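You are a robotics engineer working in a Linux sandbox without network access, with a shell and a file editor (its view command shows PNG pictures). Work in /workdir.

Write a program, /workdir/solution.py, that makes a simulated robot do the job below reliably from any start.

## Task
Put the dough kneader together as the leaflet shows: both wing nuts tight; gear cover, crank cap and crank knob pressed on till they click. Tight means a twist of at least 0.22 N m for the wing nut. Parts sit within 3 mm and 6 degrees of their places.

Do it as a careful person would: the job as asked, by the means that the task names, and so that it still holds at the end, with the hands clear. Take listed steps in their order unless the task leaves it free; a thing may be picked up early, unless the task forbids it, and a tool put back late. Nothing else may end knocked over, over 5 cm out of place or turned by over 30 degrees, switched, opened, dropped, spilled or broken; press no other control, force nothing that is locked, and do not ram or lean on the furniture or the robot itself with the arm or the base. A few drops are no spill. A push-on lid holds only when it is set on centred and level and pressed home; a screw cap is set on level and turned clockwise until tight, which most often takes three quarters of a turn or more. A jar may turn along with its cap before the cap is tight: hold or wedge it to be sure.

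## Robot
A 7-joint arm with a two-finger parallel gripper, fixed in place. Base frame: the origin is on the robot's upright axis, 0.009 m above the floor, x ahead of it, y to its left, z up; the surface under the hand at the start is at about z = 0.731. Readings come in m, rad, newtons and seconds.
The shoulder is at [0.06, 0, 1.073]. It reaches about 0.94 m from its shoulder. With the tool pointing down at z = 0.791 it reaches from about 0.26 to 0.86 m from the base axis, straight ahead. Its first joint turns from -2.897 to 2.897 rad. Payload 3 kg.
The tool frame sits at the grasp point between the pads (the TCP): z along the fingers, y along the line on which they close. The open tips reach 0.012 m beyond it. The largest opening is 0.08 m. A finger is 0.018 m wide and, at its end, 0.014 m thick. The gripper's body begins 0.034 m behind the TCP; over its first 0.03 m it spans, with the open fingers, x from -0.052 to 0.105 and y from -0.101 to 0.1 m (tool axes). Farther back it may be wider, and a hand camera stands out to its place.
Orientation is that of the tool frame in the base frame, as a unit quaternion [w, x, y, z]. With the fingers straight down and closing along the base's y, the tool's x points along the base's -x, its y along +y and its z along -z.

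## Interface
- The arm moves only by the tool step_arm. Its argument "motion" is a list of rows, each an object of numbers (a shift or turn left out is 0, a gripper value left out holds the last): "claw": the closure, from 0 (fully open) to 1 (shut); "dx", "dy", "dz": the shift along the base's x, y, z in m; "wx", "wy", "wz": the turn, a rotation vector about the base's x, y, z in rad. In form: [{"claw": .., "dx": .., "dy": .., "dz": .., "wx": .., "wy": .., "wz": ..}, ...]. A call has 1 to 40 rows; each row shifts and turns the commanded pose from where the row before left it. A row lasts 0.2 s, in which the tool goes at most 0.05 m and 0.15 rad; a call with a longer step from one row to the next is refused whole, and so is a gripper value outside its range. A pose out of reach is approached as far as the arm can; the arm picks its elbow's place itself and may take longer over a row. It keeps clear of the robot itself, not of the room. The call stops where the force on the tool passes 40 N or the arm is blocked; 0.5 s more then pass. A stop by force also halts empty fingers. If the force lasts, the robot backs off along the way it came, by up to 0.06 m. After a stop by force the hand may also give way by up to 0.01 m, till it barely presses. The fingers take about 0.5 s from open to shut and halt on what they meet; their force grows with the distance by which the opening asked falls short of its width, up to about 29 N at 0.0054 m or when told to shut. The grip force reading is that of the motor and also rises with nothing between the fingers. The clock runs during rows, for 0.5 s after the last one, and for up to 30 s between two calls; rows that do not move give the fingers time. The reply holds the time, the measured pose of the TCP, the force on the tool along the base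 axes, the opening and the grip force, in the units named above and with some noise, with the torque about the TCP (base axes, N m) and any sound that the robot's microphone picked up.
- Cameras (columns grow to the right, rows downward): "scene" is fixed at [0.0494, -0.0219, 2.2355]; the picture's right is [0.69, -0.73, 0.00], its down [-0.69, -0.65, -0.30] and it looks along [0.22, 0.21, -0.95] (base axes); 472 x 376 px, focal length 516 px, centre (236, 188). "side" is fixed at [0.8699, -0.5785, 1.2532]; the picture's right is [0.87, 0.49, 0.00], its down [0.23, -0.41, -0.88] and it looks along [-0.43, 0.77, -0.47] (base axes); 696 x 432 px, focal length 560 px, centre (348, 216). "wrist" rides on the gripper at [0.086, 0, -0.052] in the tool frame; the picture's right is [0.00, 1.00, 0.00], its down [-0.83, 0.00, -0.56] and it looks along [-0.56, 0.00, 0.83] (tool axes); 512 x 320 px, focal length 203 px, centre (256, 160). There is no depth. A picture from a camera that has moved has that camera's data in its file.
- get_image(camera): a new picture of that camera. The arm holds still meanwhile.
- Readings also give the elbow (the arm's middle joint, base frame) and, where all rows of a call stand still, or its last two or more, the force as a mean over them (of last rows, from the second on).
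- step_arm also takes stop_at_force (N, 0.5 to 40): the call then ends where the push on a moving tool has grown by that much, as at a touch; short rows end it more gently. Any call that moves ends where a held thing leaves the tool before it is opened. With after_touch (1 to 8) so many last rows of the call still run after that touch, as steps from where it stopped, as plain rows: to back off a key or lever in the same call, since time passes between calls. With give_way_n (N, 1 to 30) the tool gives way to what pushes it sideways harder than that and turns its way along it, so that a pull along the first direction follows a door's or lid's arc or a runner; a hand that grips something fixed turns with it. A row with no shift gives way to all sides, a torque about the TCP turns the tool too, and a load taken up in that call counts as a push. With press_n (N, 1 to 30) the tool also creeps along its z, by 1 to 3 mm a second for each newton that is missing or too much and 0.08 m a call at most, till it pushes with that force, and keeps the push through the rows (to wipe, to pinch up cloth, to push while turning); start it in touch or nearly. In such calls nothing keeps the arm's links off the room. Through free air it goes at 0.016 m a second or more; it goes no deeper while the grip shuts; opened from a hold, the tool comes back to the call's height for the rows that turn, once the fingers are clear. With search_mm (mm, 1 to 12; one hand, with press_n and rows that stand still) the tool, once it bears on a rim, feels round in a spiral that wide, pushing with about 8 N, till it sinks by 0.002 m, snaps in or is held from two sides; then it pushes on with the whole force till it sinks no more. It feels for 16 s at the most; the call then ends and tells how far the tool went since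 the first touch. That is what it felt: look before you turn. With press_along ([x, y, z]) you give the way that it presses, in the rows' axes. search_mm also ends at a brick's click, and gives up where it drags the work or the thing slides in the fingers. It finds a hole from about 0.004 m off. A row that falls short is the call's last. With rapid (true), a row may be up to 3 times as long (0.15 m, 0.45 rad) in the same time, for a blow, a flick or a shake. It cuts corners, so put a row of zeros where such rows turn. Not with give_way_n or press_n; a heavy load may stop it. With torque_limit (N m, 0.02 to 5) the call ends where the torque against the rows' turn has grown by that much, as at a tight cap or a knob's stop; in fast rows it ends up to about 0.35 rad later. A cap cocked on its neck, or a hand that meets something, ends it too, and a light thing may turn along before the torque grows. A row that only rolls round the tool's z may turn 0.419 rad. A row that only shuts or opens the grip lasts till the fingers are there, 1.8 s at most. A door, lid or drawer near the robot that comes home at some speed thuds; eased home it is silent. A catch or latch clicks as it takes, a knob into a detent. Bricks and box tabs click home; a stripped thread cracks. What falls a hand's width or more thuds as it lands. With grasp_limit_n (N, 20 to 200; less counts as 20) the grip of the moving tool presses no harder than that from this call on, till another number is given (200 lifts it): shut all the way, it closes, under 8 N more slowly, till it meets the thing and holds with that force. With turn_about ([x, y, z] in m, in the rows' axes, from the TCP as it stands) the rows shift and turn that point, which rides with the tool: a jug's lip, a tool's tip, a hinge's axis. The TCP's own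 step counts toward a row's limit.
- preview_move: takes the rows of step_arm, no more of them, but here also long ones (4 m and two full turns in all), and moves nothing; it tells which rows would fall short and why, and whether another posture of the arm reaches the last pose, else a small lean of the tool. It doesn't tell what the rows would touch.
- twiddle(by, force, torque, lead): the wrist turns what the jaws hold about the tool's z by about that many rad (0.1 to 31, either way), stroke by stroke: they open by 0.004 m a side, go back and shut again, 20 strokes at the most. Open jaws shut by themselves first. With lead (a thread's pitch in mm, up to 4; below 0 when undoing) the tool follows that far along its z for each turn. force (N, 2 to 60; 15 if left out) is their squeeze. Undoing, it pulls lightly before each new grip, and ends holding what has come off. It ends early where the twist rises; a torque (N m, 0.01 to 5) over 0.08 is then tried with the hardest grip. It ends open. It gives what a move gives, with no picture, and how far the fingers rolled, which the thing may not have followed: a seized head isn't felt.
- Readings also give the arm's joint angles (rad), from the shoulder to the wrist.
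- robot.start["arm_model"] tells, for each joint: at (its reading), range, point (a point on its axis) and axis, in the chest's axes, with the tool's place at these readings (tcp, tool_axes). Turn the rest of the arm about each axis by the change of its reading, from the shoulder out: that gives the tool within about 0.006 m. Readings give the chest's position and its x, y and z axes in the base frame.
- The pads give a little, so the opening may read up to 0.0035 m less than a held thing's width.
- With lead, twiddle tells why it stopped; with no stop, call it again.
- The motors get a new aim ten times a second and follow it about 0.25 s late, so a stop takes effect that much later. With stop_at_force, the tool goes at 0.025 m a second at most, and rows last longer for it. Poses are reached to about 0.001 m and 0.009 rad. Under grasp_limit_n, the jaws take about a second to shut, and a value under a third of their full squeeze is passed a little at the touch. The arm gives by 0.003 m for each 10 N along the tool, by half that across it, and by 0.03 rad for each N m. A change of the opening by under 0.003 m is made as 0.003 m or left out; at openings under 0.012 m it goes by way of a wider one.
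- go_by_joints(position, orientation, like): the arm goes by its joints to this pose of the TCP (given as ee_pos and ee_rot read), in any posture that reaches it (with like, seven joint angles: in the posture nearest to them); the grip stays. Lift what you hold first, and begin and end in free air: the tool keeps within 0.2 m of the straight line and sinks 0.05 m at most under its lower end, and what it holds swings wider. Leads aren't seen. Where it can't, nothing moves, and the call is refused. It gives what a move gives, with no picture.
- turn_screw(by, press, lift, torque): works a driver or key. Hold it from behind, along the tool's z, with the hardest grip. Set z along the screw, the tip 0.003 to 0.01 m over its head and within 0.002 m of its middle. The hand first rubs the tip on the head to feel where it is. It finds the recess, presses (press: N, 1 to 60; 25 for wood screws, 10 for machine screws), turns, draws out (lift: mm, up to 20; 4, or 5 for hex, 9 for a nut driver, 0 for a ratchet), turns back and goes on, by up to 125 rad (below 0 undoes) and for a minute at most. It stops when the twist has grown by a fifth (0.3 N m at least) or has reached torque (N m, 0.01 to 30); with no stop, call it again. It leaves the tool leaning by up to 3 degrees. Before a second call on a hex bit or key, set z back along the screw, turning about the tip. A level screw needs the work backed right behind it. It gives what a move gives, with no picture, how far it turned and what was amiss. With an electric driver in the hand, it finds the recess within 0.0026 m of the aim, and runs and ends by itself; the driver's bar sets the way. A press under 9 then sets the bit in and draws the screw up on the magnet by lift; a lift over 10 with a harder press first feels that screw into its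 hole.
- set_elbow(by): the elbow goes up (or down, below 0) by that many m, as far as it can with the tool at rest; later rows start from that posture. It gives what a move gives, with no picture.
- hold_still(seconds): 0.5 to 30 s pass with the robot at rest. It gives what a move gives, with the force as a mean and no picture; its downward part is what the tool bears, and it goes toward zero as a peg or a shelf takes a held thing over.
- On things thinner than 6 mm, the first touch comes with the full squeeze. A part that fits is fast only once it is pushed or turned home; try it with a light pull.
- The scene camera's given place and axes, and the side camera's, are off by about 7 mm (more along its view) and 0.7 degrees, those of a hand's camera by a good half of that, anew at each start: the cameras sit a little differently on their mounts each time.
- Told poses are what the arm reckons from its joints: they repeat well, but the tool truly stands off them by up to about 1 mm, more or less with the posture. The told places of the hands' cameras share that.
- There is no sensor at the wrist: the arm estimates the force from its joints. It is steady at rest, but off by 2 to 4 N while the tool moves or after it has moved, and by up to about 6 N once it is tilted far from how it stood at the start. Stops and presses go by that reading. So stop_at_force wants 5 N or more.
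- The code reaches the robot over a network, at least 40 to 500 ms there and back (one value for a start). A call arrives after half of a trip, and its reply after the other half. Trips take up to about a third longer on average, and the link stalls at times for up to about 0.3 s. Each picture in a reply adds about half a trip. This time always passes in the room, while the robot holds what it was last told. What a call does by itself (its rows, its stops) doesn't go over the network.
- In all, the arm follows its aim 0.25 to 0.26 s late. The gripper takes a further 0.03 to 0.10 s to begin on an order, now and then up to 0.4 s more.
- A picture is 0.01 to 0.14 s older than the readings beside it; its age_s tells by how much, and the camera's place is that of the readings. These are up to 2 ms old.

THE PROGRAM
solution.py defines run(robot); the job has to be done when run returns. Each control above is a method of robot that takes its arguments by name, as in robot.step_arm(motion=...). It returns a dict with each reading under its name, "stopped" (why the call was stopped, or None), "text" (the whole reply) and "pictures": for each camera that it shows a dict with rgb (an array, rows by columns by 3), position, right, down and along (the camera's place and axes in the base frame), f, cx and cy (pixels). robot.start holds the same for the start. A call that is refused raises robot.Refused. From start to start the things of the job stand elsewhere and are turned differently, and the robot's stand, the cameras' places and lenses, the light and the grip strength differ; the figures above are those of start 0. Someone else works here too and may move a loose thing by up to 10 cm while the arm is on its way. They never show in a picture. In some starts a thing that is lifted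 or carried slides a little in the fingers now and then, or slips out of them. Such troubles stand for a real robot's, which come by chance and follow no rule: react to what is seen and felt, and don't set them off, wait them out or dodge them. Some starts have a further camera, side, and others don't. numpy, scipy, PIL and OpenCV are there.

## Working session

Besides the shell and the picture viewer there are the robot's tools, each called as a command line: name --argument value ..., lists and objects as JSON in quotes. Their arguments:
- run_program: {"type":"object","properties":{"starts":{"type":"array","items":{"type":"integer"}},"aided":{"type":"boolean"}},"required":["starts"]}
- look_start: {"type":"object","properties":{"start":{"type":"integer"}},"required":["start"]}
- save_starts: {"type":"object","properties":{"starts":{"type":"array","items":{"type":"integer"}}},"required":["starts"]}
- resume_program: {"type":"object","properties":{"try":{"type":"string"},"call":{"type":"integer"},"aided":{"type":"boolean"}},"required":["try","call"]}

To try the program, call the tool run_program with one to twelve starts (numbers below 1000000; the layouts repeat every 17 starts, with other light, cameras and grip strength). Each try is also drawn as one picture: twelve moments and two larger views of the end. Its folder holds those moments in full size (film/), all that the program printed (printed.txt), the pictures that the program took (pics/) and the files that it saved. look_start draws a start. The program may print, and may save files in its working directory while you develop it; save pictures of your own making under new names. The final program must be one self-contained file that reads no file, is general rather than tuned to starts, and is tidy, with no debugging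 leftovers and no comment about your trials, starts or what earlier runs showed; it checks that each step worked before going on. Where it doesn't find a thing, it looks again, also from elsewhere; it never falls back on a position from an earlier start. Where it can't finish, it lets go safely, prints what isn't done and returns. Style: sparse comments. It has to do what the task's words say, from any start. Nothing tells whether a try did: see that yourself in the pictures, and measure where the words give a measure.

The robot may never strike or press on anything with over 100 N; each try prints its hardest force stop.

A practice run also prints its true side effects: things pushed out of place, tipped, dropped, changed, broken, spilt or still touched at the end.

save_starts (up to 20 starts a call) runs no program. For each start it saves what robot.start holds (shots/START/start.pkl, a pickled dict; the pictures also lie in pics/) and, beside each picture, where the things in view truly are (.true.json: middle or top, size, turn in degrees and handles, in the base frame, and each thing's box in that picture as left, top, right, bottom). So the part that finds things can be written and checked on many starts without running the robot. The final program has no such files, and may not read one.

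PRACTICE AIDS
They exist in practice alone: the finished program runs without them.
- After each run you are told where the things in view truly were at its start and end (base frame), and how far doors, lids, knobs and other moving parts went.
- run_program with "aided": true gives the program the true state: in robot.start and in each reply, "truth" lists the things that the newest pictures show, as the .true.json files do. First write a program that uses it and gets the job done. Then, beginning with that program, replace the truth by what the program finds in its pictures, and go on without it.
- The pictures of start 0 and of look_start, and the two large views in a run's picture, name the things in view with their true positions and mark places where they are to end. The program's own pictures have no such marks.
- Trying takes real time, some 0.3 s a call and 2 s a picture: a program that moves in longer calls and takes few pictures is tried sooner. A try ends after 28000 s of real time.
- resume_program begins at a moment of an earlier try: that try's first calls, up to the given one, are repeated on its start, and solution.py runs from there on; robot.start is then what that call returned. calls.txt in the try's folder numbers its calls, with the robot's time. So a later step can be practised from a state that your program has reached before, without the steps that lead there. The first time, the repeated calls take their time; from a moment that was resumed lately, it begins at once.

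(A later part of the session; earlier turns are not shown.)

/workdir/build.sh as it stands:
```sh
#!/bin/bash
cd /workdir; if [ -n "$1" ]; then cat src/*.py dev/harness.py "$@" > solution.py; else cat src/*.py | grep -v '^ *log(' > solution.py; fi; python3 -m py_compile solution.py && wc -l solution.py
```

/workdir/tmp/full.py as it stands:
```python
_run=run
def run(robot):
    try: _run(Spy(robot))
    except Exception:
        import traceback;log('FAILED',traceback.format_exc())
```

```bash
cd /workdir && rm -rf bak/src_041 && cp -r src bak/src_041 && ./build.sh && python3 dev/lint.py; ./build.sh tmp/full.py; df -h /workdir | tail -1
```

```text
2067 solution.py
long 1784 121 T, edges = max((T, edges), fit(shape, T, views, (20, 20, 1, 0, 0, 9), np.geomspace(16, 0.7, 10)), ke
unused def run
unused in _between {'self'}
never read {'_'}
undefined set()
2142 solution.py
/dev/vda        252G   11G   71G  13% /
```

run_program --starts '[99,103,104,105,106,107,108,109,110,111,112,113]'

```text
start 99: the program ran to its end; ended at 2000 s after 989 calls; force stops 0; side effects: none; picture: runs/042_start99/film.png
truly, at the start (base frame, m): kneader base middle [0.242, 0.408, 0.815], turned -30.0 degrees; kneader bowl middle [-0.01, 0.661, 0.797], turned -32.0 degrees; drive shaft middle [0.07, 0.524, 0.817], turned -32.0 degrees; dough blade middle [-0.183, 0.519, 0.777], turned -140.0 degrees; pillar sleeve middle [0.138, 0.634, 0.804], turned -32.0 degrees; pillar sleeve middle [0.104, 0.579, 0.804], turned -32.0 degrees; kneader bridge middle [0.578, 0.214, 0.778], turned 58.0 degrees; post washer middle [0.352, 0.201, 0.76], turned -32.0 degrees; post washer middle [0.399, 0.172, 0.76], turned -32.0 degrees; brass bush middle [0.513, 0.243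, 0.76], turned -32.0 degrees; large gear middle [0.662, 0.187, 0.753], turned 59.0 degrees; steel pinion middle [0.458, 0.158, 0.78], turned -122.0 degrees; kneader crank middle [0.469, 0.341, 0.765], turned -32.0 degrees; breaker rod middle [-0.043, 0.465, 0.792], turned -32.0 degrees; water dripper middle [0.102, 0.306, 0.766], turned -74.0 degrees; wing nut middle [0.228, 0.265, 0.753], turned 139.0 degrees
truly, at the end (base frame, m): kneader base middle [0.241, 0.407, 0.815], turned -30.0 degrees; kneader bowl middle [0.242, 0.408, 0.809], turned -77.0 degrees; drive shaft middle [0.242, 0.408, 0.839], turned -31.0 degrees; dough blade middle [0.232, 0.408, 0.803], turned -151.0 degrees; pillar sleeve middle [0.137, 0.467, 0.816], turned -33.0 degrees; pillar sleeve middle [0.345, 0.348, 0.816], turned -23.0 degrees; kneader bridge middle [0.241, 0.408, 0.883], turned -30.0 degrees; brass bush middle [0.242, 0.408, 0.877], turned -18.0 degrees; large gear middle [0.242, 0.408, 0.894], turned 150.0 degrees; steel pinion middle [0.271, 0.391, 0.905], turned -29.0 degrees; kneader crank middle [0.298, 0.376, 0.925], turned -29.0 degrees; breaker rod middle [0.192, 0.436, 0.852], turned -19.0 degrees; water dripper middle [0.308, 0.371, 0.883], turned 19.0 degrees; wing nut middle [0.137, 0.466, 0.887], turned 163.0 degrees; wing nut middle [0.346, 0.348, 0.887], turned -19.0 degrees; gear cover middle [0.251, 0.402, 0.892], turned -30.0 degrees
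The kneader is put together.

start 103: the program ran to its end; ended at 2163 s after 1059 calls; force stops 0; side effects: none; picture: runs/042_start103/film.png
truly, at the start (base frame, m): kneader base middle [0.467, 0.201, 0.808], turned -58.0 degrees; kneader bowl middle [0.338, 0.583, 0.79], turned -82.0 degrees; drive shaft middle [0.357, 0.37, 0.81], turned -60.0 degrees; dough blade middle [0.14, 0.511, 0.768], turned 70.0 degrees; pillar sleeve middle [0.469, 0.435, 0.798], turned -60.0 degrees; pillar sleeve middle [0.413, 0.403, 0.798], turned -60.0 degrees; kneader bridge middle [0.661, -0.142, 0.772], turned 30.0 degrees; post washer middle [0.456, -0.047, 0.754], turned -60.0 degrees; post washer middle [0.483, -0.095, 0.754], turned -60.0 degrees; brass bush middle [0.617, -0.086, 0.753], turned -60.0 degrees; large gear middle [0.834, 0.057, 0.746], turned 147.0 degrees; steel pinion middle [0.655, -0.005, 0.774], turned 17.0 degrees; kneader crank middle [0.401, -0.002, 0.751], turned 66.0 degrees; breaker rod middle [0.229, 0.37, 0.786], turned -60.0 degrees; water dripper middle [0.297, 0.206, 0.759], turned -156.0 degrees; wing nut middle [0.368, 0.079, 0.746], turned 139.0 degrees
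truly, at the end (base frame, m): kneader base middle [0.466, 0.2, 0.808], turned -58.0 degrees; kneader bowl middle [0.467, 0.201, 0.802], turned -120.0 degrees; drive shaft middle [0.467, 0.202, 0.832], turned -103.0 degrees; dough blade middle [0.474, 0.209, 0.796], turned 76.0 degrees; pillar sleeve middle [0.531, 0.099, 0.81], turned -65.0 degrees; pillar sleeve middle [0.402, 0.301, 0.81], turned -37.0 degrees; kneader bridge middle [0.467, 0.2, 0.877], turned -57.0 degrees; post washer middle [0.402, 0.302, 0.871], turned 31.0 degrees; post washer middle [0.53, 0.099, 0.871], turned -68.0 degrees; brass bush middle [0.467, 0.201, 0.87], turned -33.0 degrees; large gear middle [0.467, 0.202, 0.887], turned -161.0 degrees; steel pinion middle [0.485, 0.172, 0.899], turned 123.0 degrees; kneader crank middle [0.501, 0.145, 0.918], turned -57.0 degrees; breaker rod middle [0.437, 0.248, 0.846], turned -49.0 degrees; water dripper middle [0.508, 0.137, 0.876], turned -62.0 degrees; wing nut middle [0.53, 0.099, 0.881], turned -60.0 degrees
The kneader is put together.

start 104: the program ran to its end; ended at 2318 s after 1064 calls; force stops 0; side effects: none; picture: runs/042_start104/film.png
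truly, at the start (base frame, m): kneader base middle [0.403, 0.407, 0.814], turned -40.0 degrees; kneader bowl middle [0.128, 0.721, 0.796], turned 144.0 degrees; drive shaft middle [0.241, 0.529, 0.816], turned -39.0 degrees; dough blade middle [-0.003, 0.589, 0.776], turned 158.0 degrees; pillar sleeve middle [0.323, 0.63, 0.804], turned -39.0 degrees; pillar sleeve middle [0.282, 0.579, 0.804], turned -39.0 degrees; kneader bridge middle [0.705, 0.157, 0.778], turned 51.0 degrees; post washer middle [0.48, 0.173, 0.76], turned -39.0 degrees; post washer middle [0.522, 0.138, 0.76], turned -39.0 degrees; brass bush middle [0.645, 0.193, 0.759], turned -39.0 degrees; large gear middle [0.726, 0.301, 0.76], turned -39.0 degrees; steel pinion middle [0.804, 0.372, 0.772], turned -171.0 degrees; kneader crank middle [0.416, 0.207, 0.757], turned 46.0 degrees; breaker rod middle [0.121, 0.485, 0.792], turned -39.0 degrees; water dripper middle [0.098, 0.421, 0.765], turned 68.0 degrees; wing nut middle [0.239, 0.375, 0.752], turned -35.0 degrees
truly, at the end (base frame, m): kneader base middle [0.403, 0.406, 0.814], turned -40.0 degrees; kneader bowl middle [0.403, 0.407, 0.808], turned 90.0 degrees; drive shaft middle [0.404, 0.407, 0.838], turned -101.0 degrees; dough blade middle [0.41, 0.415, 0.802], turned 77.0 degrees; pillar sleeve middle [0.495, 0.329, 0.816], turned -38.0 degrees; pillar sleeve middle [0.311, 0.484, 0.816], turned -13.0 degrees; kneader bridge middle [0.403, 0.407, 0.883], turned -40.0 degrees; brass bush middle [0.404, 0.407, 0.876], turned 26.0 degrees; large gear middle [0.403, 0.407, 0.893], turned -41.0 degrees; steel pinion middle [0.428, 0.385, 0.905], turned -40.0 degrees; kneader crank middle [0.452, 0.365, 0.924], turned -39.0 degrees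; breaker rod middle [0.36, 0.444, 0.852], turned -18.0 degrees; water dripper middle [0.461, 0.359, 0.882], turned 3.0 degrees; wing nut middle [0.494, 0.329, 0.887], turned -31.0 degrees; wing nut middle [0.311, 0.484, 0.887], turned -32.0 degrees; gear cover middle [0.411, 0.4, 0.892], turned -41.0 degrees
The kneader is put together.

start 105: the program ran to its end; ended at 2033 s after 1035 calls; force stops 0; side effects: none; picture: runs/042_start105/film.png
truly, at the start (base frame, m): kneader base middle [0.439, 0.463, 0.808], turned -48.0 degrees; kneader bowl middle [0.269, 0.769, 0.79], turned -50.0 degrees; drive shaft middle [0.302, 0.614, 0.81], turned -50.0 degrees; dough blade middle [0.11, 0.7, 0.77], turned -16.0 degrees; pillar sleeve middle [0.401, 0.697, 0.797], turned -50.0 degrees; pillar sleeve middle [0.352, 0.655, 0.797], turned -50.0 degrees; kneader bridge middle [0.691, 0.161, 0.771], turned 40.0 degrees; post washer middle [0.472, 0.22, 0.753], turned -50.0 degrees; post washer middle [0.507, 0.177, 0.753], turned -50.0 degrees; brass bush middle [0.638, 0.209, 0.753], turned -50.0 degrees; large gear middle [0.676, 0.281, 0.754], turned 173.0 degrees; steel pinion middle [0.528, 0.084, 0.765], turned -70.0 degrees; kneader crank middle [0.361, 0.339, 0.75], turned -38.0 degrees; breaker rod middle [0.176, 0.592, 0.785], turned -50.0 degrees; water dripper middle [0.236, 0.463, 0.759], turned 23.0 degrees; wing nut middle [0.303, 0.406, 0.746], turned 58.0 degrees
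truly, at the end (base frame, m): kneader base middle [0.437, 0.462, 0.808], turned -47.0 degrees; kneader bowl middle [0.438, 0.463, 0.802], turned -74.0 degrees; drive shaft middle [0.437, 0.463, 0.832], turned -52.0 degrees; dough blade middle [0.439, 0.453, 0.796], turned -51.0 degrees; pillar sleeve middle [0.356, 0.55, 0.809], turned -42.0 degrees; pillar sleeve middle [0.519, 0.373, 0.809], turned -25.0 degrees; kneader bridge middle [0.437, 0.462, 0.876], turned -47.0 degrees; post washer middle [0.357, 0.55, 0.87], turned 41.0 degrees; post washer middle [0.518, 0.374, 0.87], turned 46.0 degrees; brass bush middle [0.437, 0.463, 0.87], turned -101.0 degrees; large gear middle [0.437, 0.463, 0.887], turned -48.0 degrees; steel pinion middle [0.46, 0.437, 0.898], turned -47.0 degrees; kneader crank middle [0.481, 0.414, 0.918], turned -47.0 degrees; breaker rod middle [0.399, 0.504, 0.845], turned -43.0 degrees; water dripper middle [0.489, 0.407, 0.876], turned 105.0 degrees; wing nut middle [0.519, 0.373, 0.88], turned 141.0 degrees
The kneader is put together.

start 106: the program ran to its end; ended at 2063 s after 963 calls; force stops 0; side effects: none; picture: runs/042_start106/film.png
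truly, at the start (base frame, m): kneader base middle [0.506, 0.173, 0.81], turned -59.0 degrees; kneader bowl middle [0.349, 0.558, 0.792], turned -122.0 degrees; drive shaft middle [0.382, 0.343, 0.812], turned -57.0 degrees; dough blade middle [0.227, 0.413, 0.772], turned -141.0 degrees; pillar sleeve middle [0.491, 0.414, 0.799], turned -57.0 degrees; pillar sleeve middle [0.436, 0.379, 0.799], turned -57.0 degrees; kneader bridge middle [0.71, -0.153, 0.773], turned 33.0 degrees; post washer middle [0.5, -0.069, 0.756], turned -57.0 degrees; post washer middle [0.53, -0.115, 0.756], turned -57.0 degrees; brass bush middle [0.664, -0.099, 0.755], turned -57.0 degrees; large gear middle [0.559, -0.06, 0.756], turned 55.0 degrees; steel pinion middle [0.428, -0.032, 0.767], turned -106.0 degrees; kneader crank middle [0.665, 0.008, 0.76], turned -57.0 degrees; breaker rod middle [0.254, 0.338, 0.787], turned -57.0 degrees; water dripper middle [0.38, 0.075, 0.761], turned 105.0 degrees; wing nut middle [0.623, -0.13, 0.756], turned -19.0 degrees
truly, at the end (base frame, m): kneader base middle [0.506, 0.173, 0.81], turned -60.0 degrees; kneader bowl middle [0.507, 0.172, 0.804], turned 131.0 degrees; drive shaft middle [0.506, 0.172, 0.834], turned -120.0 degrees; dough blade middle [0.497, 0.177, 0.798], turned 180.0 degrees; pillar sleeve middle [0.445, 0.276, 0.811], turned -55.0 degrees; pillar sleeve middle [0.567, 0.069, 0.811], turned -32.0 degrees; kneader bridge middle [0.506, 0.172, 0.878], turned -59.0 degrees; post washer middle [0.445, 0.276, 0.872], turned -156.0 degrees; post washer middle [0.566, 0.069, 0.872], turned 5.0 degrees; brass bush middle [0.506, 0.172, 0.872], turned -51.0 degrees; large gear middle [0.506, 0.173, 0.889], turned 118.0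 degrees; steel pinion middle [0.523, 0.144, 0.9], turned -60.0 degrees; kneader crank middle [0.539, 0.117, 0.92], turned -59.0 degrees; breaker rod middle [0.478, 0.221, 0.847], turned -36.0 degrees; water dripper middle [0.545, 0.108, 0.878], turned -173.0 degrees; wing nut middle [0.445, 0.276, 0.882], turned 129.0 degrees
The kneader is put together.

start 107: the program ran to its end; ended at 2077 s after 1000 calls; force stops 0; side effects: none; picture: runs/042_start107/film.png
truly, at the start (base frame, m): kneader base middle [0.38, 0.414, 0.809], turned -32.0 degrees; kneader bowl middle [0.118, 0.646, 0.79], turned -32.0 degrees; drive shaft middle [0.198, 0.509, 0.81], turned -32.0 degrees; dough blade middle [-0.02, 0.497, 0.77], turned -117.0 degrees; pillar sleeve middle [0.266, 0.619, 0.798], turned -32.0 degrees; pillar sleeve middle [0.232, 0.564, 0.798], turned -32.0 degrees; kneader bridge middle [0.707, 0.2, 0.772], turned 58.0 degrees; post washer middle [0.481, 0.187, 0.754], turned -32.0 degrees; post washer middle [0.528, 0.158, 0.754], turned -32.0 degrees; brass bush middle [0.642, 0.229, 0.753], turned -32.0 degrees; large gear middle [0.8, 0.427, 0.746], turned 179.0 degrees; steel pinion middle [0.611, 0.156, 0.774], turned 136.0 degrees; kneader crank middle [0.61, 0.331, 0.759], turned 148.0 degrees; breaker rod middle [0.085, 0.449, 0.786], turned -32.0 degrees; water dripper middle [0.217, 0.372, 0.759], turned 156.0 degrees; wing nut middle [0.412, 0.23, 0.746], turned 108.0 degrees
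truly, at the end (base frame, m): kneader base middle [0.38, 0.413, 0.809], turned -32.0 degrees; kneader bowl middle [0.38, 0.414, 0.802], turned -73.0 degrees; drive shaft middle [0.38, 0.414, 0.832], turned -89.0 degrees; dough blade middle [0.37, 0.413, 0.796], turned -149.0 degrees; pillar sleeve middle [0.483, 0.351, 0.81], turned -28.0 degrees; pillar sleeve middle [0.278, 0.477, 0.81], turned -5.0 degrees; kneader bridge middle [0.381, 0.414, 0.877], turned -32.0 degrees; post washer middle [0.278, 0.476, 0.871], turned 60.0 degrees; post washer middle [0.483, 0.351, 0.871], turned 57.0 degrees; brass bush middle [0.381, 0.414, 0.87], turned 37.0 degrees; large gear middle [0.38, 0.414, 0.887], turned -149.0 degrees; steel pinion middle [0.409, 0.396, 0.899], turned -31.0 degrees; kneader crank middle [0.436, 0.379, 0.918], turned -31.0 degrees; breaker rod middle [0.333, 0.444, 0.846], turned -12.0 degrees; water dripper middle [0.447, 0.374, 0.876], turned -97.0 degrees; wing nut middle [0.278, 0.476, 0.881], turned 161.0 degrees
The kneader is put together.

start 108: the program ran to its end; ended at 1830 s after 992 calls; force stops 0; side effects: none; picture: runs/042_start108/film.png
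truly, at the start (base frame, m): kneader base middle [0.523, 0.383, 0.815], turned -55.0 degrees; kneader bowl middle [0.381, 0.764, 0.797], turned -132.0 degrees; drive shaft middle [0.42, 0.547, 0.816], turned -56.0 degrees; dough blade middle [0.188, 0.694, 0.773], turned 59.0 degrees; pillar sleeve middle [0.528, 0.619, 0.804], turned -56.0 degrees; pillar sleeve middle [0.474, 0.583, 0.804], turned -56.0 degrees; kneader bridge middle [0.754, 0.055, 0.778], turned 34.0 degrees; post washer middle [0.543, 0.137, 0.76], turned -56.0 degrees; post washer middle [0.574, 0.091, 0.76], turned -56.0 degrees; brass bush middle [0.707, 0.107, 0.759], turned -56.0 degrees; large gear middle [0.904, 0.219, 0.752], turned 140.0 degrees; steel pinion middle [0.758, 0.148, 0.78], turned -56.0 degrees; kneader crank middle [0.448, 0.233, 0.757], turned 163.0 degrees; breaker rod middle [0.293, 0.541, 0.792], turned -56.0 degrees; water dripper middle [0.379, 0.352, 0.765], turned 151.0 degrees; wing nut middle [0.813, -0.046, 0.752], turned 173.0 degrees
truly, at the end (base frame, m): kneader base middle [0.523, 0.383, 0.815], turned -55.0 degrees; kneader bowl middle [0.524, 0.384, 0.809], turned -161.0 degrees; drive shaft middle [0.523, 0.384, 0.838], turned -56.0 degrees; dough blade middle [0.531, 0.39, 0.802], turned 64.0 degrees; pillar sleeve middle [0.454, 0.482, 0.816], turned -42.0 degrees; pillar sleeve middle [0.592, 0.285, 0.816], turned -77.0 degrees; kneader bridge middle [0.523, 0.384, 0.883], turned -55.0 degrees; post washer middle [0.454, 0.481, 0.877], turned 23.0 degrees; post washer middle [0.592, 0.285, 0.877], turned -148.0 degrees; brass bush middle [0.523, 0.384, 0.876], turned -156.0 degrees; large gear middle [0.523, 0.384, 0.893], turned -56.0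 degrees; steel pinion middle [0.542, 0.357, 0.905], turned -55.0 degrees; kneader crank middle [0.559, 0.331, 0.924], turned -54.0 degrees; breaker rod middle [0.491, 0.429, 0.852], turned -38.0 degrees; water dripper middle [0.567, 0.323, 0.882], turned -106.0 degrees; wing nut middle [0.592, 0.285, 0.887], turned -45.0 degrees
The kneader is put together.

start 109: the program ran to its end; ended at 1906 s after 1017 calls; force stops 0; side effects: none; picture: runs/042_start109/film.png
truly, at the start (base frame, m): kneader base middle [0.429, -0.207, 0.805], turned -102.0 degrees; kneader bowl middle [0.598, 0.164, 0.787], turned 67.0 degrees; drive shaft middle [0.47, -0.007, 0.807], turned -103.0 degrees; dough blade middle [0.382, 0.186, 0.767], turned 13.0 degrees; pillar sleeve middle [0.597, -0.036, 0.795], turned -103.0 degrees; pillar sleeve middle [0.533, -0.021, 0.795], turned -103.0 degrees; kneader bridge middle [0.342, -0.588, 0.769], turned -13.0 degrees; post washer middle [0.256, -0.378, 0.751], turned -103.0 degrees; post washer middle [0.244, -0.432, 0.751], turned -103.0 degrees; brass bush middle [0.347, -0.517, 0.75], turned -103.0 degrees; large gear middle [0.48, -0.542, 0.751], turned -103.0 degrees; steel pinion middle [0.635, -0.557, 0.763], turned 69.0 degrees; kneader crank middle [0.61, -0.611, 0.748], turned -12.0 degrees; breaker rod middle [0.378, 0.081, 0.783], turned -103.0 degrees; water dripper middle [0.292, 0.037, 0.756], turned 174.0 degrees; wing nut middle [0.28, -0.168, 0.743], turned -178.0 degrees
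truly, at the end (base frame, m): kneader base middle [0.428, -0.207, 0.805], turned -102.0 degrees; kneader bowl middle [0.429, -0.205, 0.799], turned 54.0 degrees; drive shaft middle [0.429, -0.206, 0.829], turned -162.0 degrees; dough blade middle [0.439, -0.208, 0.793], turned 16.0 degrees; pillar sleeve middle [0.454, -0.089, 0.807], turned -73.0 degrees; pillar sleeve middle [0.403, -0.324, 0.807], turned -159.0 degrees; kneader bridge middle [0.428, -0.207, 0.874], turned -102.0 degrees; post washer middle [0.453, -0.089, 0.868], turned -38.0 degrees; post washer middle [0.403, -0.324, 0.868], turned 171.0 degrees; brass bush middle [0.429, -0.206, 0.867], turned -45.0 degrees; large gear middle [0.429, -0.206, 0.884], turned -102.0 degrees; steel pinion middle [0.421, -0.24, 0.896], turned 78.0 degrees; kneader crank middle [0.414, -0.27, 0.915], turned -102.0 degrees; breaker rod middle [0.44, -0.152, 0.843], turned -70.0 degrees; water dripper middle [0.413, -0.282, 0.873], turned 21.0 degrees; wing nut middle [0.454, -0.089, 0.878], turned -91.0 degrees
The kneader is put together.

start 110: the program ran to its end; ended at 2086 s after 1066 calls; force stops 0; side effects: none; picture: runs/042_start110/film.png
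truly, at the start (base frame, m): kneader base middle [0.377, 0.405, 0.811], turned -39.0 degrees; kneader bowl middle [0.157, 0.677, 0.793], turned -41.0 degrees; drive shaft middle [0.214, 0.529, 0.813], turned -41.0 degrees; dough blade middle [0.022, 0.529, 0.773], turned -129.0 degrees; pillar sleeve middle [0.299, 0.628, 0.8], turned -41.0 degrees; pillar sleeve middle [0.256, 0.578, 0.8], turned -41.0 degrees; kneader bridge middle [0.668, 0.145, 0.774], turned 49.0 degrees; post washer middle [0.443, 0.167, 0.757], turned -41.0 degrees; post washer middle [0.485, 0.131, 0.757], turned -41.0 degrees; brass bush middle [0.609, 0.183, 0.756], turned -41.0 degrees; large gear middle [0.781, 0.447, 0.749], turned 16.0 degrees; steel pinion middle [0.378, 0.147, 0.768], turned 147.0 degrees; kneader crank middle [0.58, 0.287, 0.761], turned -41.0 degrees; breaker rod middle [0.093, 0.488, 0.788], turned -41.0 degrees; water dripper middle [0.347, 0.236, 0.762], turned 165.0 degrees; wing nut middle [0.523, 0.108, 0.757], turned 103.0 degrees
truly, at the end (base frame, m): kneader base middle [0.377, 0.405, 0.811], turned -39.0 degrees; kneader bowl middle [0.378, 0.405, 0.805], turned -82.0 degrees; drive shaft middle [0.377, 0.406, 0.835], turned -41.0 degrees; dough blade middle [0.367, 0.408, 0.799], turned -161.0 degrees; pillar sleeve middle [0.47, 0.328, 0.812], turned -35.0 degrees; pillar sleeve middle [0.284, 0.481, 0.812], turned -18.0 degrees; kneader bridge middle [0.377, 0.406, 0.879], turned -39.0 degrees; brass bush middle [0.377, 0.406, 0.873], turned -49.0 degrees; large gear middle [0.377, 0.406, 0.89], turned 138.0 degrees; steel pinion middle [0.402, 0.384, 0.902], turned -39.0 degrees; kneader crank middle [0.426, 0.364, 0.921], turned -39.0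 degrees; breaker rod middle [0.334, 0.441, 0.848], turned -19.0 degrees; water dripper middle [0.435, 0.358, 0.879], turned -109.0 degrees; wing nut middle [0.469, 0.329, 0.883], turned 158.0 degrees; wing nut middle [0.284, 0.481, 0.883], turned -29.0 degrees; gear cover middle [0.385, 0.399, 0.888], turned -40.0 degrees
The kneader is put together.

start 111: the program ran to its end; ended at 2488 s after 1290 calls; force stops 0; side effects: none; picture: runs/042_start111/film.png
truly, at the start (base frame, m): kneader base middle [0.411, 0.492, 0.811], turned -45.0 degrees; kneader bowl middle [0.209, 0.778, 0.793], turned -45.0 degrees; drive shaft middle [0.256, 0.626, 0.813], turned -45.0 degrees; dough blade middle [0.173, 0.499, 0.771], turned 26.0 degrees; pillar sleeve middle [0.347, 0.718, 0.8], turned -45.0 degrees; pillar sleeve middle [0.301, 0.672, 0.8], turned -45.0 degrees; kneader bridge middle [0.681, 0.21, 0.774], turned 45.0 degrees; post washer middle [0.458, 0.248, 0.756], turned -45.0 degrees; post washer middle [0.497, 0.209, 0.756], turned -45.0 degrees; brass bush middle [0.624, 0.252, 0.756], turned -45.0 degrees; large gear middle [0.81, 0.451, 0.749], turned 124.0 degrees; steel pinion middle [0.511, 0.154, 0.776], turned -171.0 degrees; kneader crank middle [0.689, 0.08, 0.753], turned 85.0 degrees; breaker rod middle [0.132, 0.594, 0.788], turned -45.0 degrees; water dripper middle [0.009, 0.724, 0.762], turned 40.0 degrees; wing nut middle [0.275, 0.455, 0.749], turned -61.0 degrees
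truly, at the end (base frame, m): kneader base middle [0.411, 0.492, 0.811], turned -45.0 degrees; kneader bowl middle [0.412, 0.492, 0.805], turned -71.0 degrees; drive shaft middle [0.412, 0.492, 0.835], turned -46.0 degrees; dough blade middle [0.415, 0.482, 0.799], turned -46.0 degrees; pillar sleeve middle [0.326, 0.576, 0.812], turned -40.0 degrees; pillar sleeve middle [0.496, 0.407, 0.812], turned -24.0 degrees; kneader bridge middle [0.412, 0.492, 0.879], turned -45.0 degrees; post washer middle [0.496, 0.407, 0.873], turned 38.0 degrees; post washer middle [0.326, 0.576, 0.873], turned 34.0 degrees; brass bush middle [0.412, 0.492, 0.873], turned -46.0 degrees; large gear middle [0.412, 0.492, 0.89], turned 134.0 degrees; steel pinion middle [0.435, 0.468, 0.901], turned -44.0 degrees; kneader crank middle [0.458, 0.446, 0.921], turned -44.0 degrees; breaker rod middle [0.373, 0.532, 0.848], turned -36.0 degrees; water dripper middle [0.465, 0.439, 0.879], turned 58.0 degrees; wing nut middle [0.496, 0.407, 0.883], turned 146.0 degrees
The kneader is put together.

start 112: the program ran to its end; ended at 1921 s after 1025 calls; force stops 0; side effects: none; picture: runs/042_start112/film.png
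truly, at the start (base frame, m): kneader base middle [0.441, 0.371, 0.814], turned -42.0 degrees; kneader bowl middle [0.214, 0.65, 0.796], turned -42.0 degrees; drive shaft middle [0.269, 0.501, 0.816], turned -42.0 degrees; dough blade middle [0.051, 0.574, 0.776], turned -30.0 degrees; pillar sleeve middle [0.355, 0.598, 0.803], turned -42.0 degrees; pillar sleeve middle [0.312, 0.549, 0.803], turned -42.0 degrees; kneader bridge middle [0.716, 0.109, 0.777], turned 48.0 degrees; post washer middle [0.492, 0.135, 0.76], turned -42.0 degrees; post washer middle [0.533, 0.098, 0.76], turned -42.0 degrees; brass bush middle [0.657, 0.148, 0.759], turned -42.0 degrees; large gear middle [0.81, 0.36, 0.752], turned -19.0 degrees; steel pinion middle [0.732, 0.218, 0.779], turned -57.0 degrees; kneader crank middle [0.561, 0.163, 0.764], turned -52.0 degrees; breaker rod middle [0.147, 0.462, 0.791], turned -42.0 degrees; water dripper middle [0.233, 0.359, 0.765], turned 111.0 degrees; wing nut middle [0.309, 0.302, 0.752], turned -31.0 degrees
truly, at the end (base frame, m): kneader base middle [0.441, 0.371, 0.814], turned -42.0 degrees; kneader bowl middle [0.441, 0.372, 0.808], turned -83.0 degrees; drive shaft middle [0.441, 0.371, 0.838], turned -101.0 degrees; dough blade middle [0.445, 0.362, 0.802], turned -41.0 degrees; pillar sleeve middle [0.352, 0.452, 0.815], turned -30.0 degrees; pillar sleeve middle [0.53, 0.289, 0.815], turned -32.0 degrees; kneader bridge middle [0.44, 0.371, 0.882], turned -43.0 degrees; post washer middle [0.353, 0.452, 0.877], turned 51.0 degrees; post washer middle [0.529, 0.29, 0.877], turned 55.0 degrees; brass bush middle [0.441, 0.371, 0.876], turned 33.0 degrees; large gear middle [0.441, 0.371, 0.893], turned -44.0 degrees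; steel pinion middle [0.465, 0.348, 0.905], turned -41.0 degrees; kneader crank middle [0.489, 0.328, 0.924], turned -41.0 degrees; breaker rod middle [0.399, 0.409, 0.851], turned -25.0 degrees; water dripper middle [0.497, 0.32, 0.882], turned 145.0 degrees; wing nut middle [0.352, 0.452, 0.886], turned -36.0 degrees
The kneader is put together.

start 113: the program ran to its end; ended at 2447 s after 1151 calls; force stops 0; side effects: none; picture: runs/042_start113/film.png
truly, at the start (base frame, m): kneader base middle [0.299, 0.374, 0.806], turned -39.0 degrees; kneader bowl middle [0.047, 0.7, 0.788], turned 65.0 degrees; drive shaft middle [0.15, 0.51, 0.808], turned -41.0 degrees; dough blade middle [-0.119, 0.582, 0.765], turned 103.0 degrees; pillar sleeve middle [0.235, 0.608, 0.795], turned -41.0 degrees; pillar sleeve middle [0.192, 0.559, 0.795], turned -41.0 degrees; kneader bridge middle [0.602, 0.124, 0.769], turned 49.0 degrees; brass bush middle [0.543, 0.162, 0.751], turned -41.0 degrees; large gear middle [0.608, 0.249, 0.752], turned -60.0 degrees; steel pinion middle [0.441, 0.059, 0.771], turned 19.0 degrees; kneader crank middle [0.235, 0.23, 0.748], turned -177.0 degrees; breaker rod middle [0.028, 0.469, 0.783], turned -41.0 degrees; water dripper middle [0.177, 0.279, 0.757], turned -40.0 degrees; wing nut middle [0.71, 0.469, 0.744], turned -120.0 degrees; wing nut middle [0.682, 0.121, 0.746], turned -47.0 degrees; gear cover middle [0.517, 0.292, 0.758], turned 133.0 degrees
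truly, at the end (base frame, m): kneader base middle [0.299, 0.373, 0.806], turned -39.0 degrees; kneader bowl middle [0.298, 0.374, 0.8], turned 8.0 degrees; drive shaft middle [0.298, 0.374, 0.83], turned -39.0 degrees; dough blade middle [0.304, 0.382, 0.794], turned 81.0 degrees; pillar sleeve middle [0.393, 0.299, 0.807], turned -53.0 degrees; pillar sleeve middle [0.205, 0.448, 0.807], turned -3.0 degrees; kneader bridge middle [0.299, 0.373, 0.874], turned -38.0 degrees; brass bush middle [0.299, 0.374, 0.868], turned 28.0 degrees; large gear middle [0.298, 0.374, 0.885], turned -39.0 degrees; steel pinion middle [0.325, 0.352, 0.897], turned -38.0 degrees; kneader crank middle [0.349, 0.333, 0.916], turned -38.0 degrees; breaker rod middle [0.254, 0.408, 0.843], turned -21.0 degrees; water dripper middle [0.359, 0.327, 0.874], turned 59.0 degrees; wing nut middle [0.205, 0.448, 0.879], turned -32.0 degrees; wing nut middle [0.392, 0.299, 0.879], turned 157.0 degrees; gear cover middle [0.307, 0.367, 0.884], turned -38.0 degrees
The kneader is put together.
```

```bash
cd /workdir && ls && cat build.sh && grep -n "geomspace(16, 0.7, 10)" -B8 -A8 src/i_job.py && grep -E 'TROUBLE|FAILED' runs/042_start*/log.txt | cut -c1-220
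```

```text
__pycache__
bak
build.sh
dev
pics
runs
shots
solution.py
src
start0
tmp
#!/bin/bash
cd /workdir; if [ -n "$1" ]; then cat src/*.py dev/harness.py "$@" > solution.py; else cat src/*.py | grep -v '^ *log(' > solution.py; fi; python3 -m py_compile solution.py && wc -l solution.py
77-
78-    def review(self, seat, *things):
79-        """Looks closely at a seat and corrects the poses of the base, the bridge and these things."""
80-        top = apply(self.nominal(seat), UP * SHAPES[seat.name].bounds[1, 2])
81-        views = self.circle(top)
82-        shape = self.base.kind.shape
83-        T, edges = fit(shape, self.base.T, self.seeing(views, self.base), (3, 3, 1, 0, 0, 2), (4, 2.5, 1.5, 1, 0.7))
84-        if edges < 0.75:
85:            T, edges = max((T, edges), fit(shape, T, views, (20, 20, 1, 0, 0, 9), np.geomspace(16, 0.7, 10)), key=second)
86-        log('  review base', show(inv(self.base.T) @ T), '%.2f' % edges)
87-        if edges > 0.55:
88-            self.move(self.base, T)
89-        else:
90-            self.locate(self.base)
91-            views = self.circle(apply(self.nominal(seat), UP * SHAPES[seat.name].bounds[1, 2]))
92-        bridge = self.part("bridge")
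93-        if bridge:
runs/042_start103/log.txt:TROUBLE the part slipped out of the fingers stopped in row 8: the held thing left the tool; the commanded pose is now the measured one
runs/042_start103/log.txt:TROUBLE the part slipped out of the fingers heard: thud | stopped in row 13: the held thing left the tool; the commanded pose is now the measured one
runs/042_start103/log.txt:TROUBLE the part slipped out of the fingers stopped in row 9: the held thing left the tool; the commanded pose is now the measured one
runs/042_start104/log.txt:TROUBLE the part slipped out of the fingers stopped in row 9: the held thing left the tool; the commanded pose is now the measured one
runs/042_start104/log.txt:TROUBLE the part slipped out of the fingers heard: thud | stopped in row 9: the held thing left the tool; the commanded pose is now the measured one
runs/042_start104/log.txt:TROUBLE the part slipped out of the fingers stopped in row 8: the held thing left the tool; the commanded pose is now the measured one
runs/042_start105/log.txt:TROUBLE the part slipped out of the fingers stopped in row 9: the held thing left the tool; the commanded pose is now the measured one
runs/042_start107/log.txt:TROUBLE the part slipped out of the fingers heard: thud | stopped in row 5: the held thing left the tool; the commanded pose is now the measured one
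runs/042_start109/log.txt:TROUBLE the part slipped out of the fingers 
runs/042_start110/log.txt:TROUBLE the part slipped out of the fingers heard: thud | stopped in row 22: the held thing left the tool; the commanded pose is now the measured one
runs/042_start110/log.txt:TROUBLE the fingers missed the part 
runs/042_start110/log.txt:TROUBLE the part slipped out of the fingers heard: thud | stopped in row 15: the held thing left the tool; the commanded pose is now the measured one
runs/042_start110/log.txt:TROUBLE the fingers missed the part 
runs/042_start111/log.txt:TROUBLE the part slipped out of the fingers 
runs/042_start111/log.txt:TROUBLE the part slipped out of the fingers heard: thud | stopped in row 8: the held thing left the tool; the commanded pose is now the measured one
runs/042_start111/log.txt:TROUBLE the part slipped out of the fingers stopped in row 9: the held thing left the tool; the commanded pose is now the measured one
runs/042_start111/log.txt:TROUBLE the part slipped out of the fingers stopped in row 9: the held thing left the tool; the commanded pose is now the measured one
runs/042_start113/log.txt:TROUBLE the part slipped out of the fingers heard: thud | stopped in row 16: the held thing left the tool; the commanded pose is now the measured one
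runs/042_start113/log.txt:TROUBLE the part slipped out of the fingers stopped in row 40: the held thing left the tool; the commanded pose is now the measured one
```

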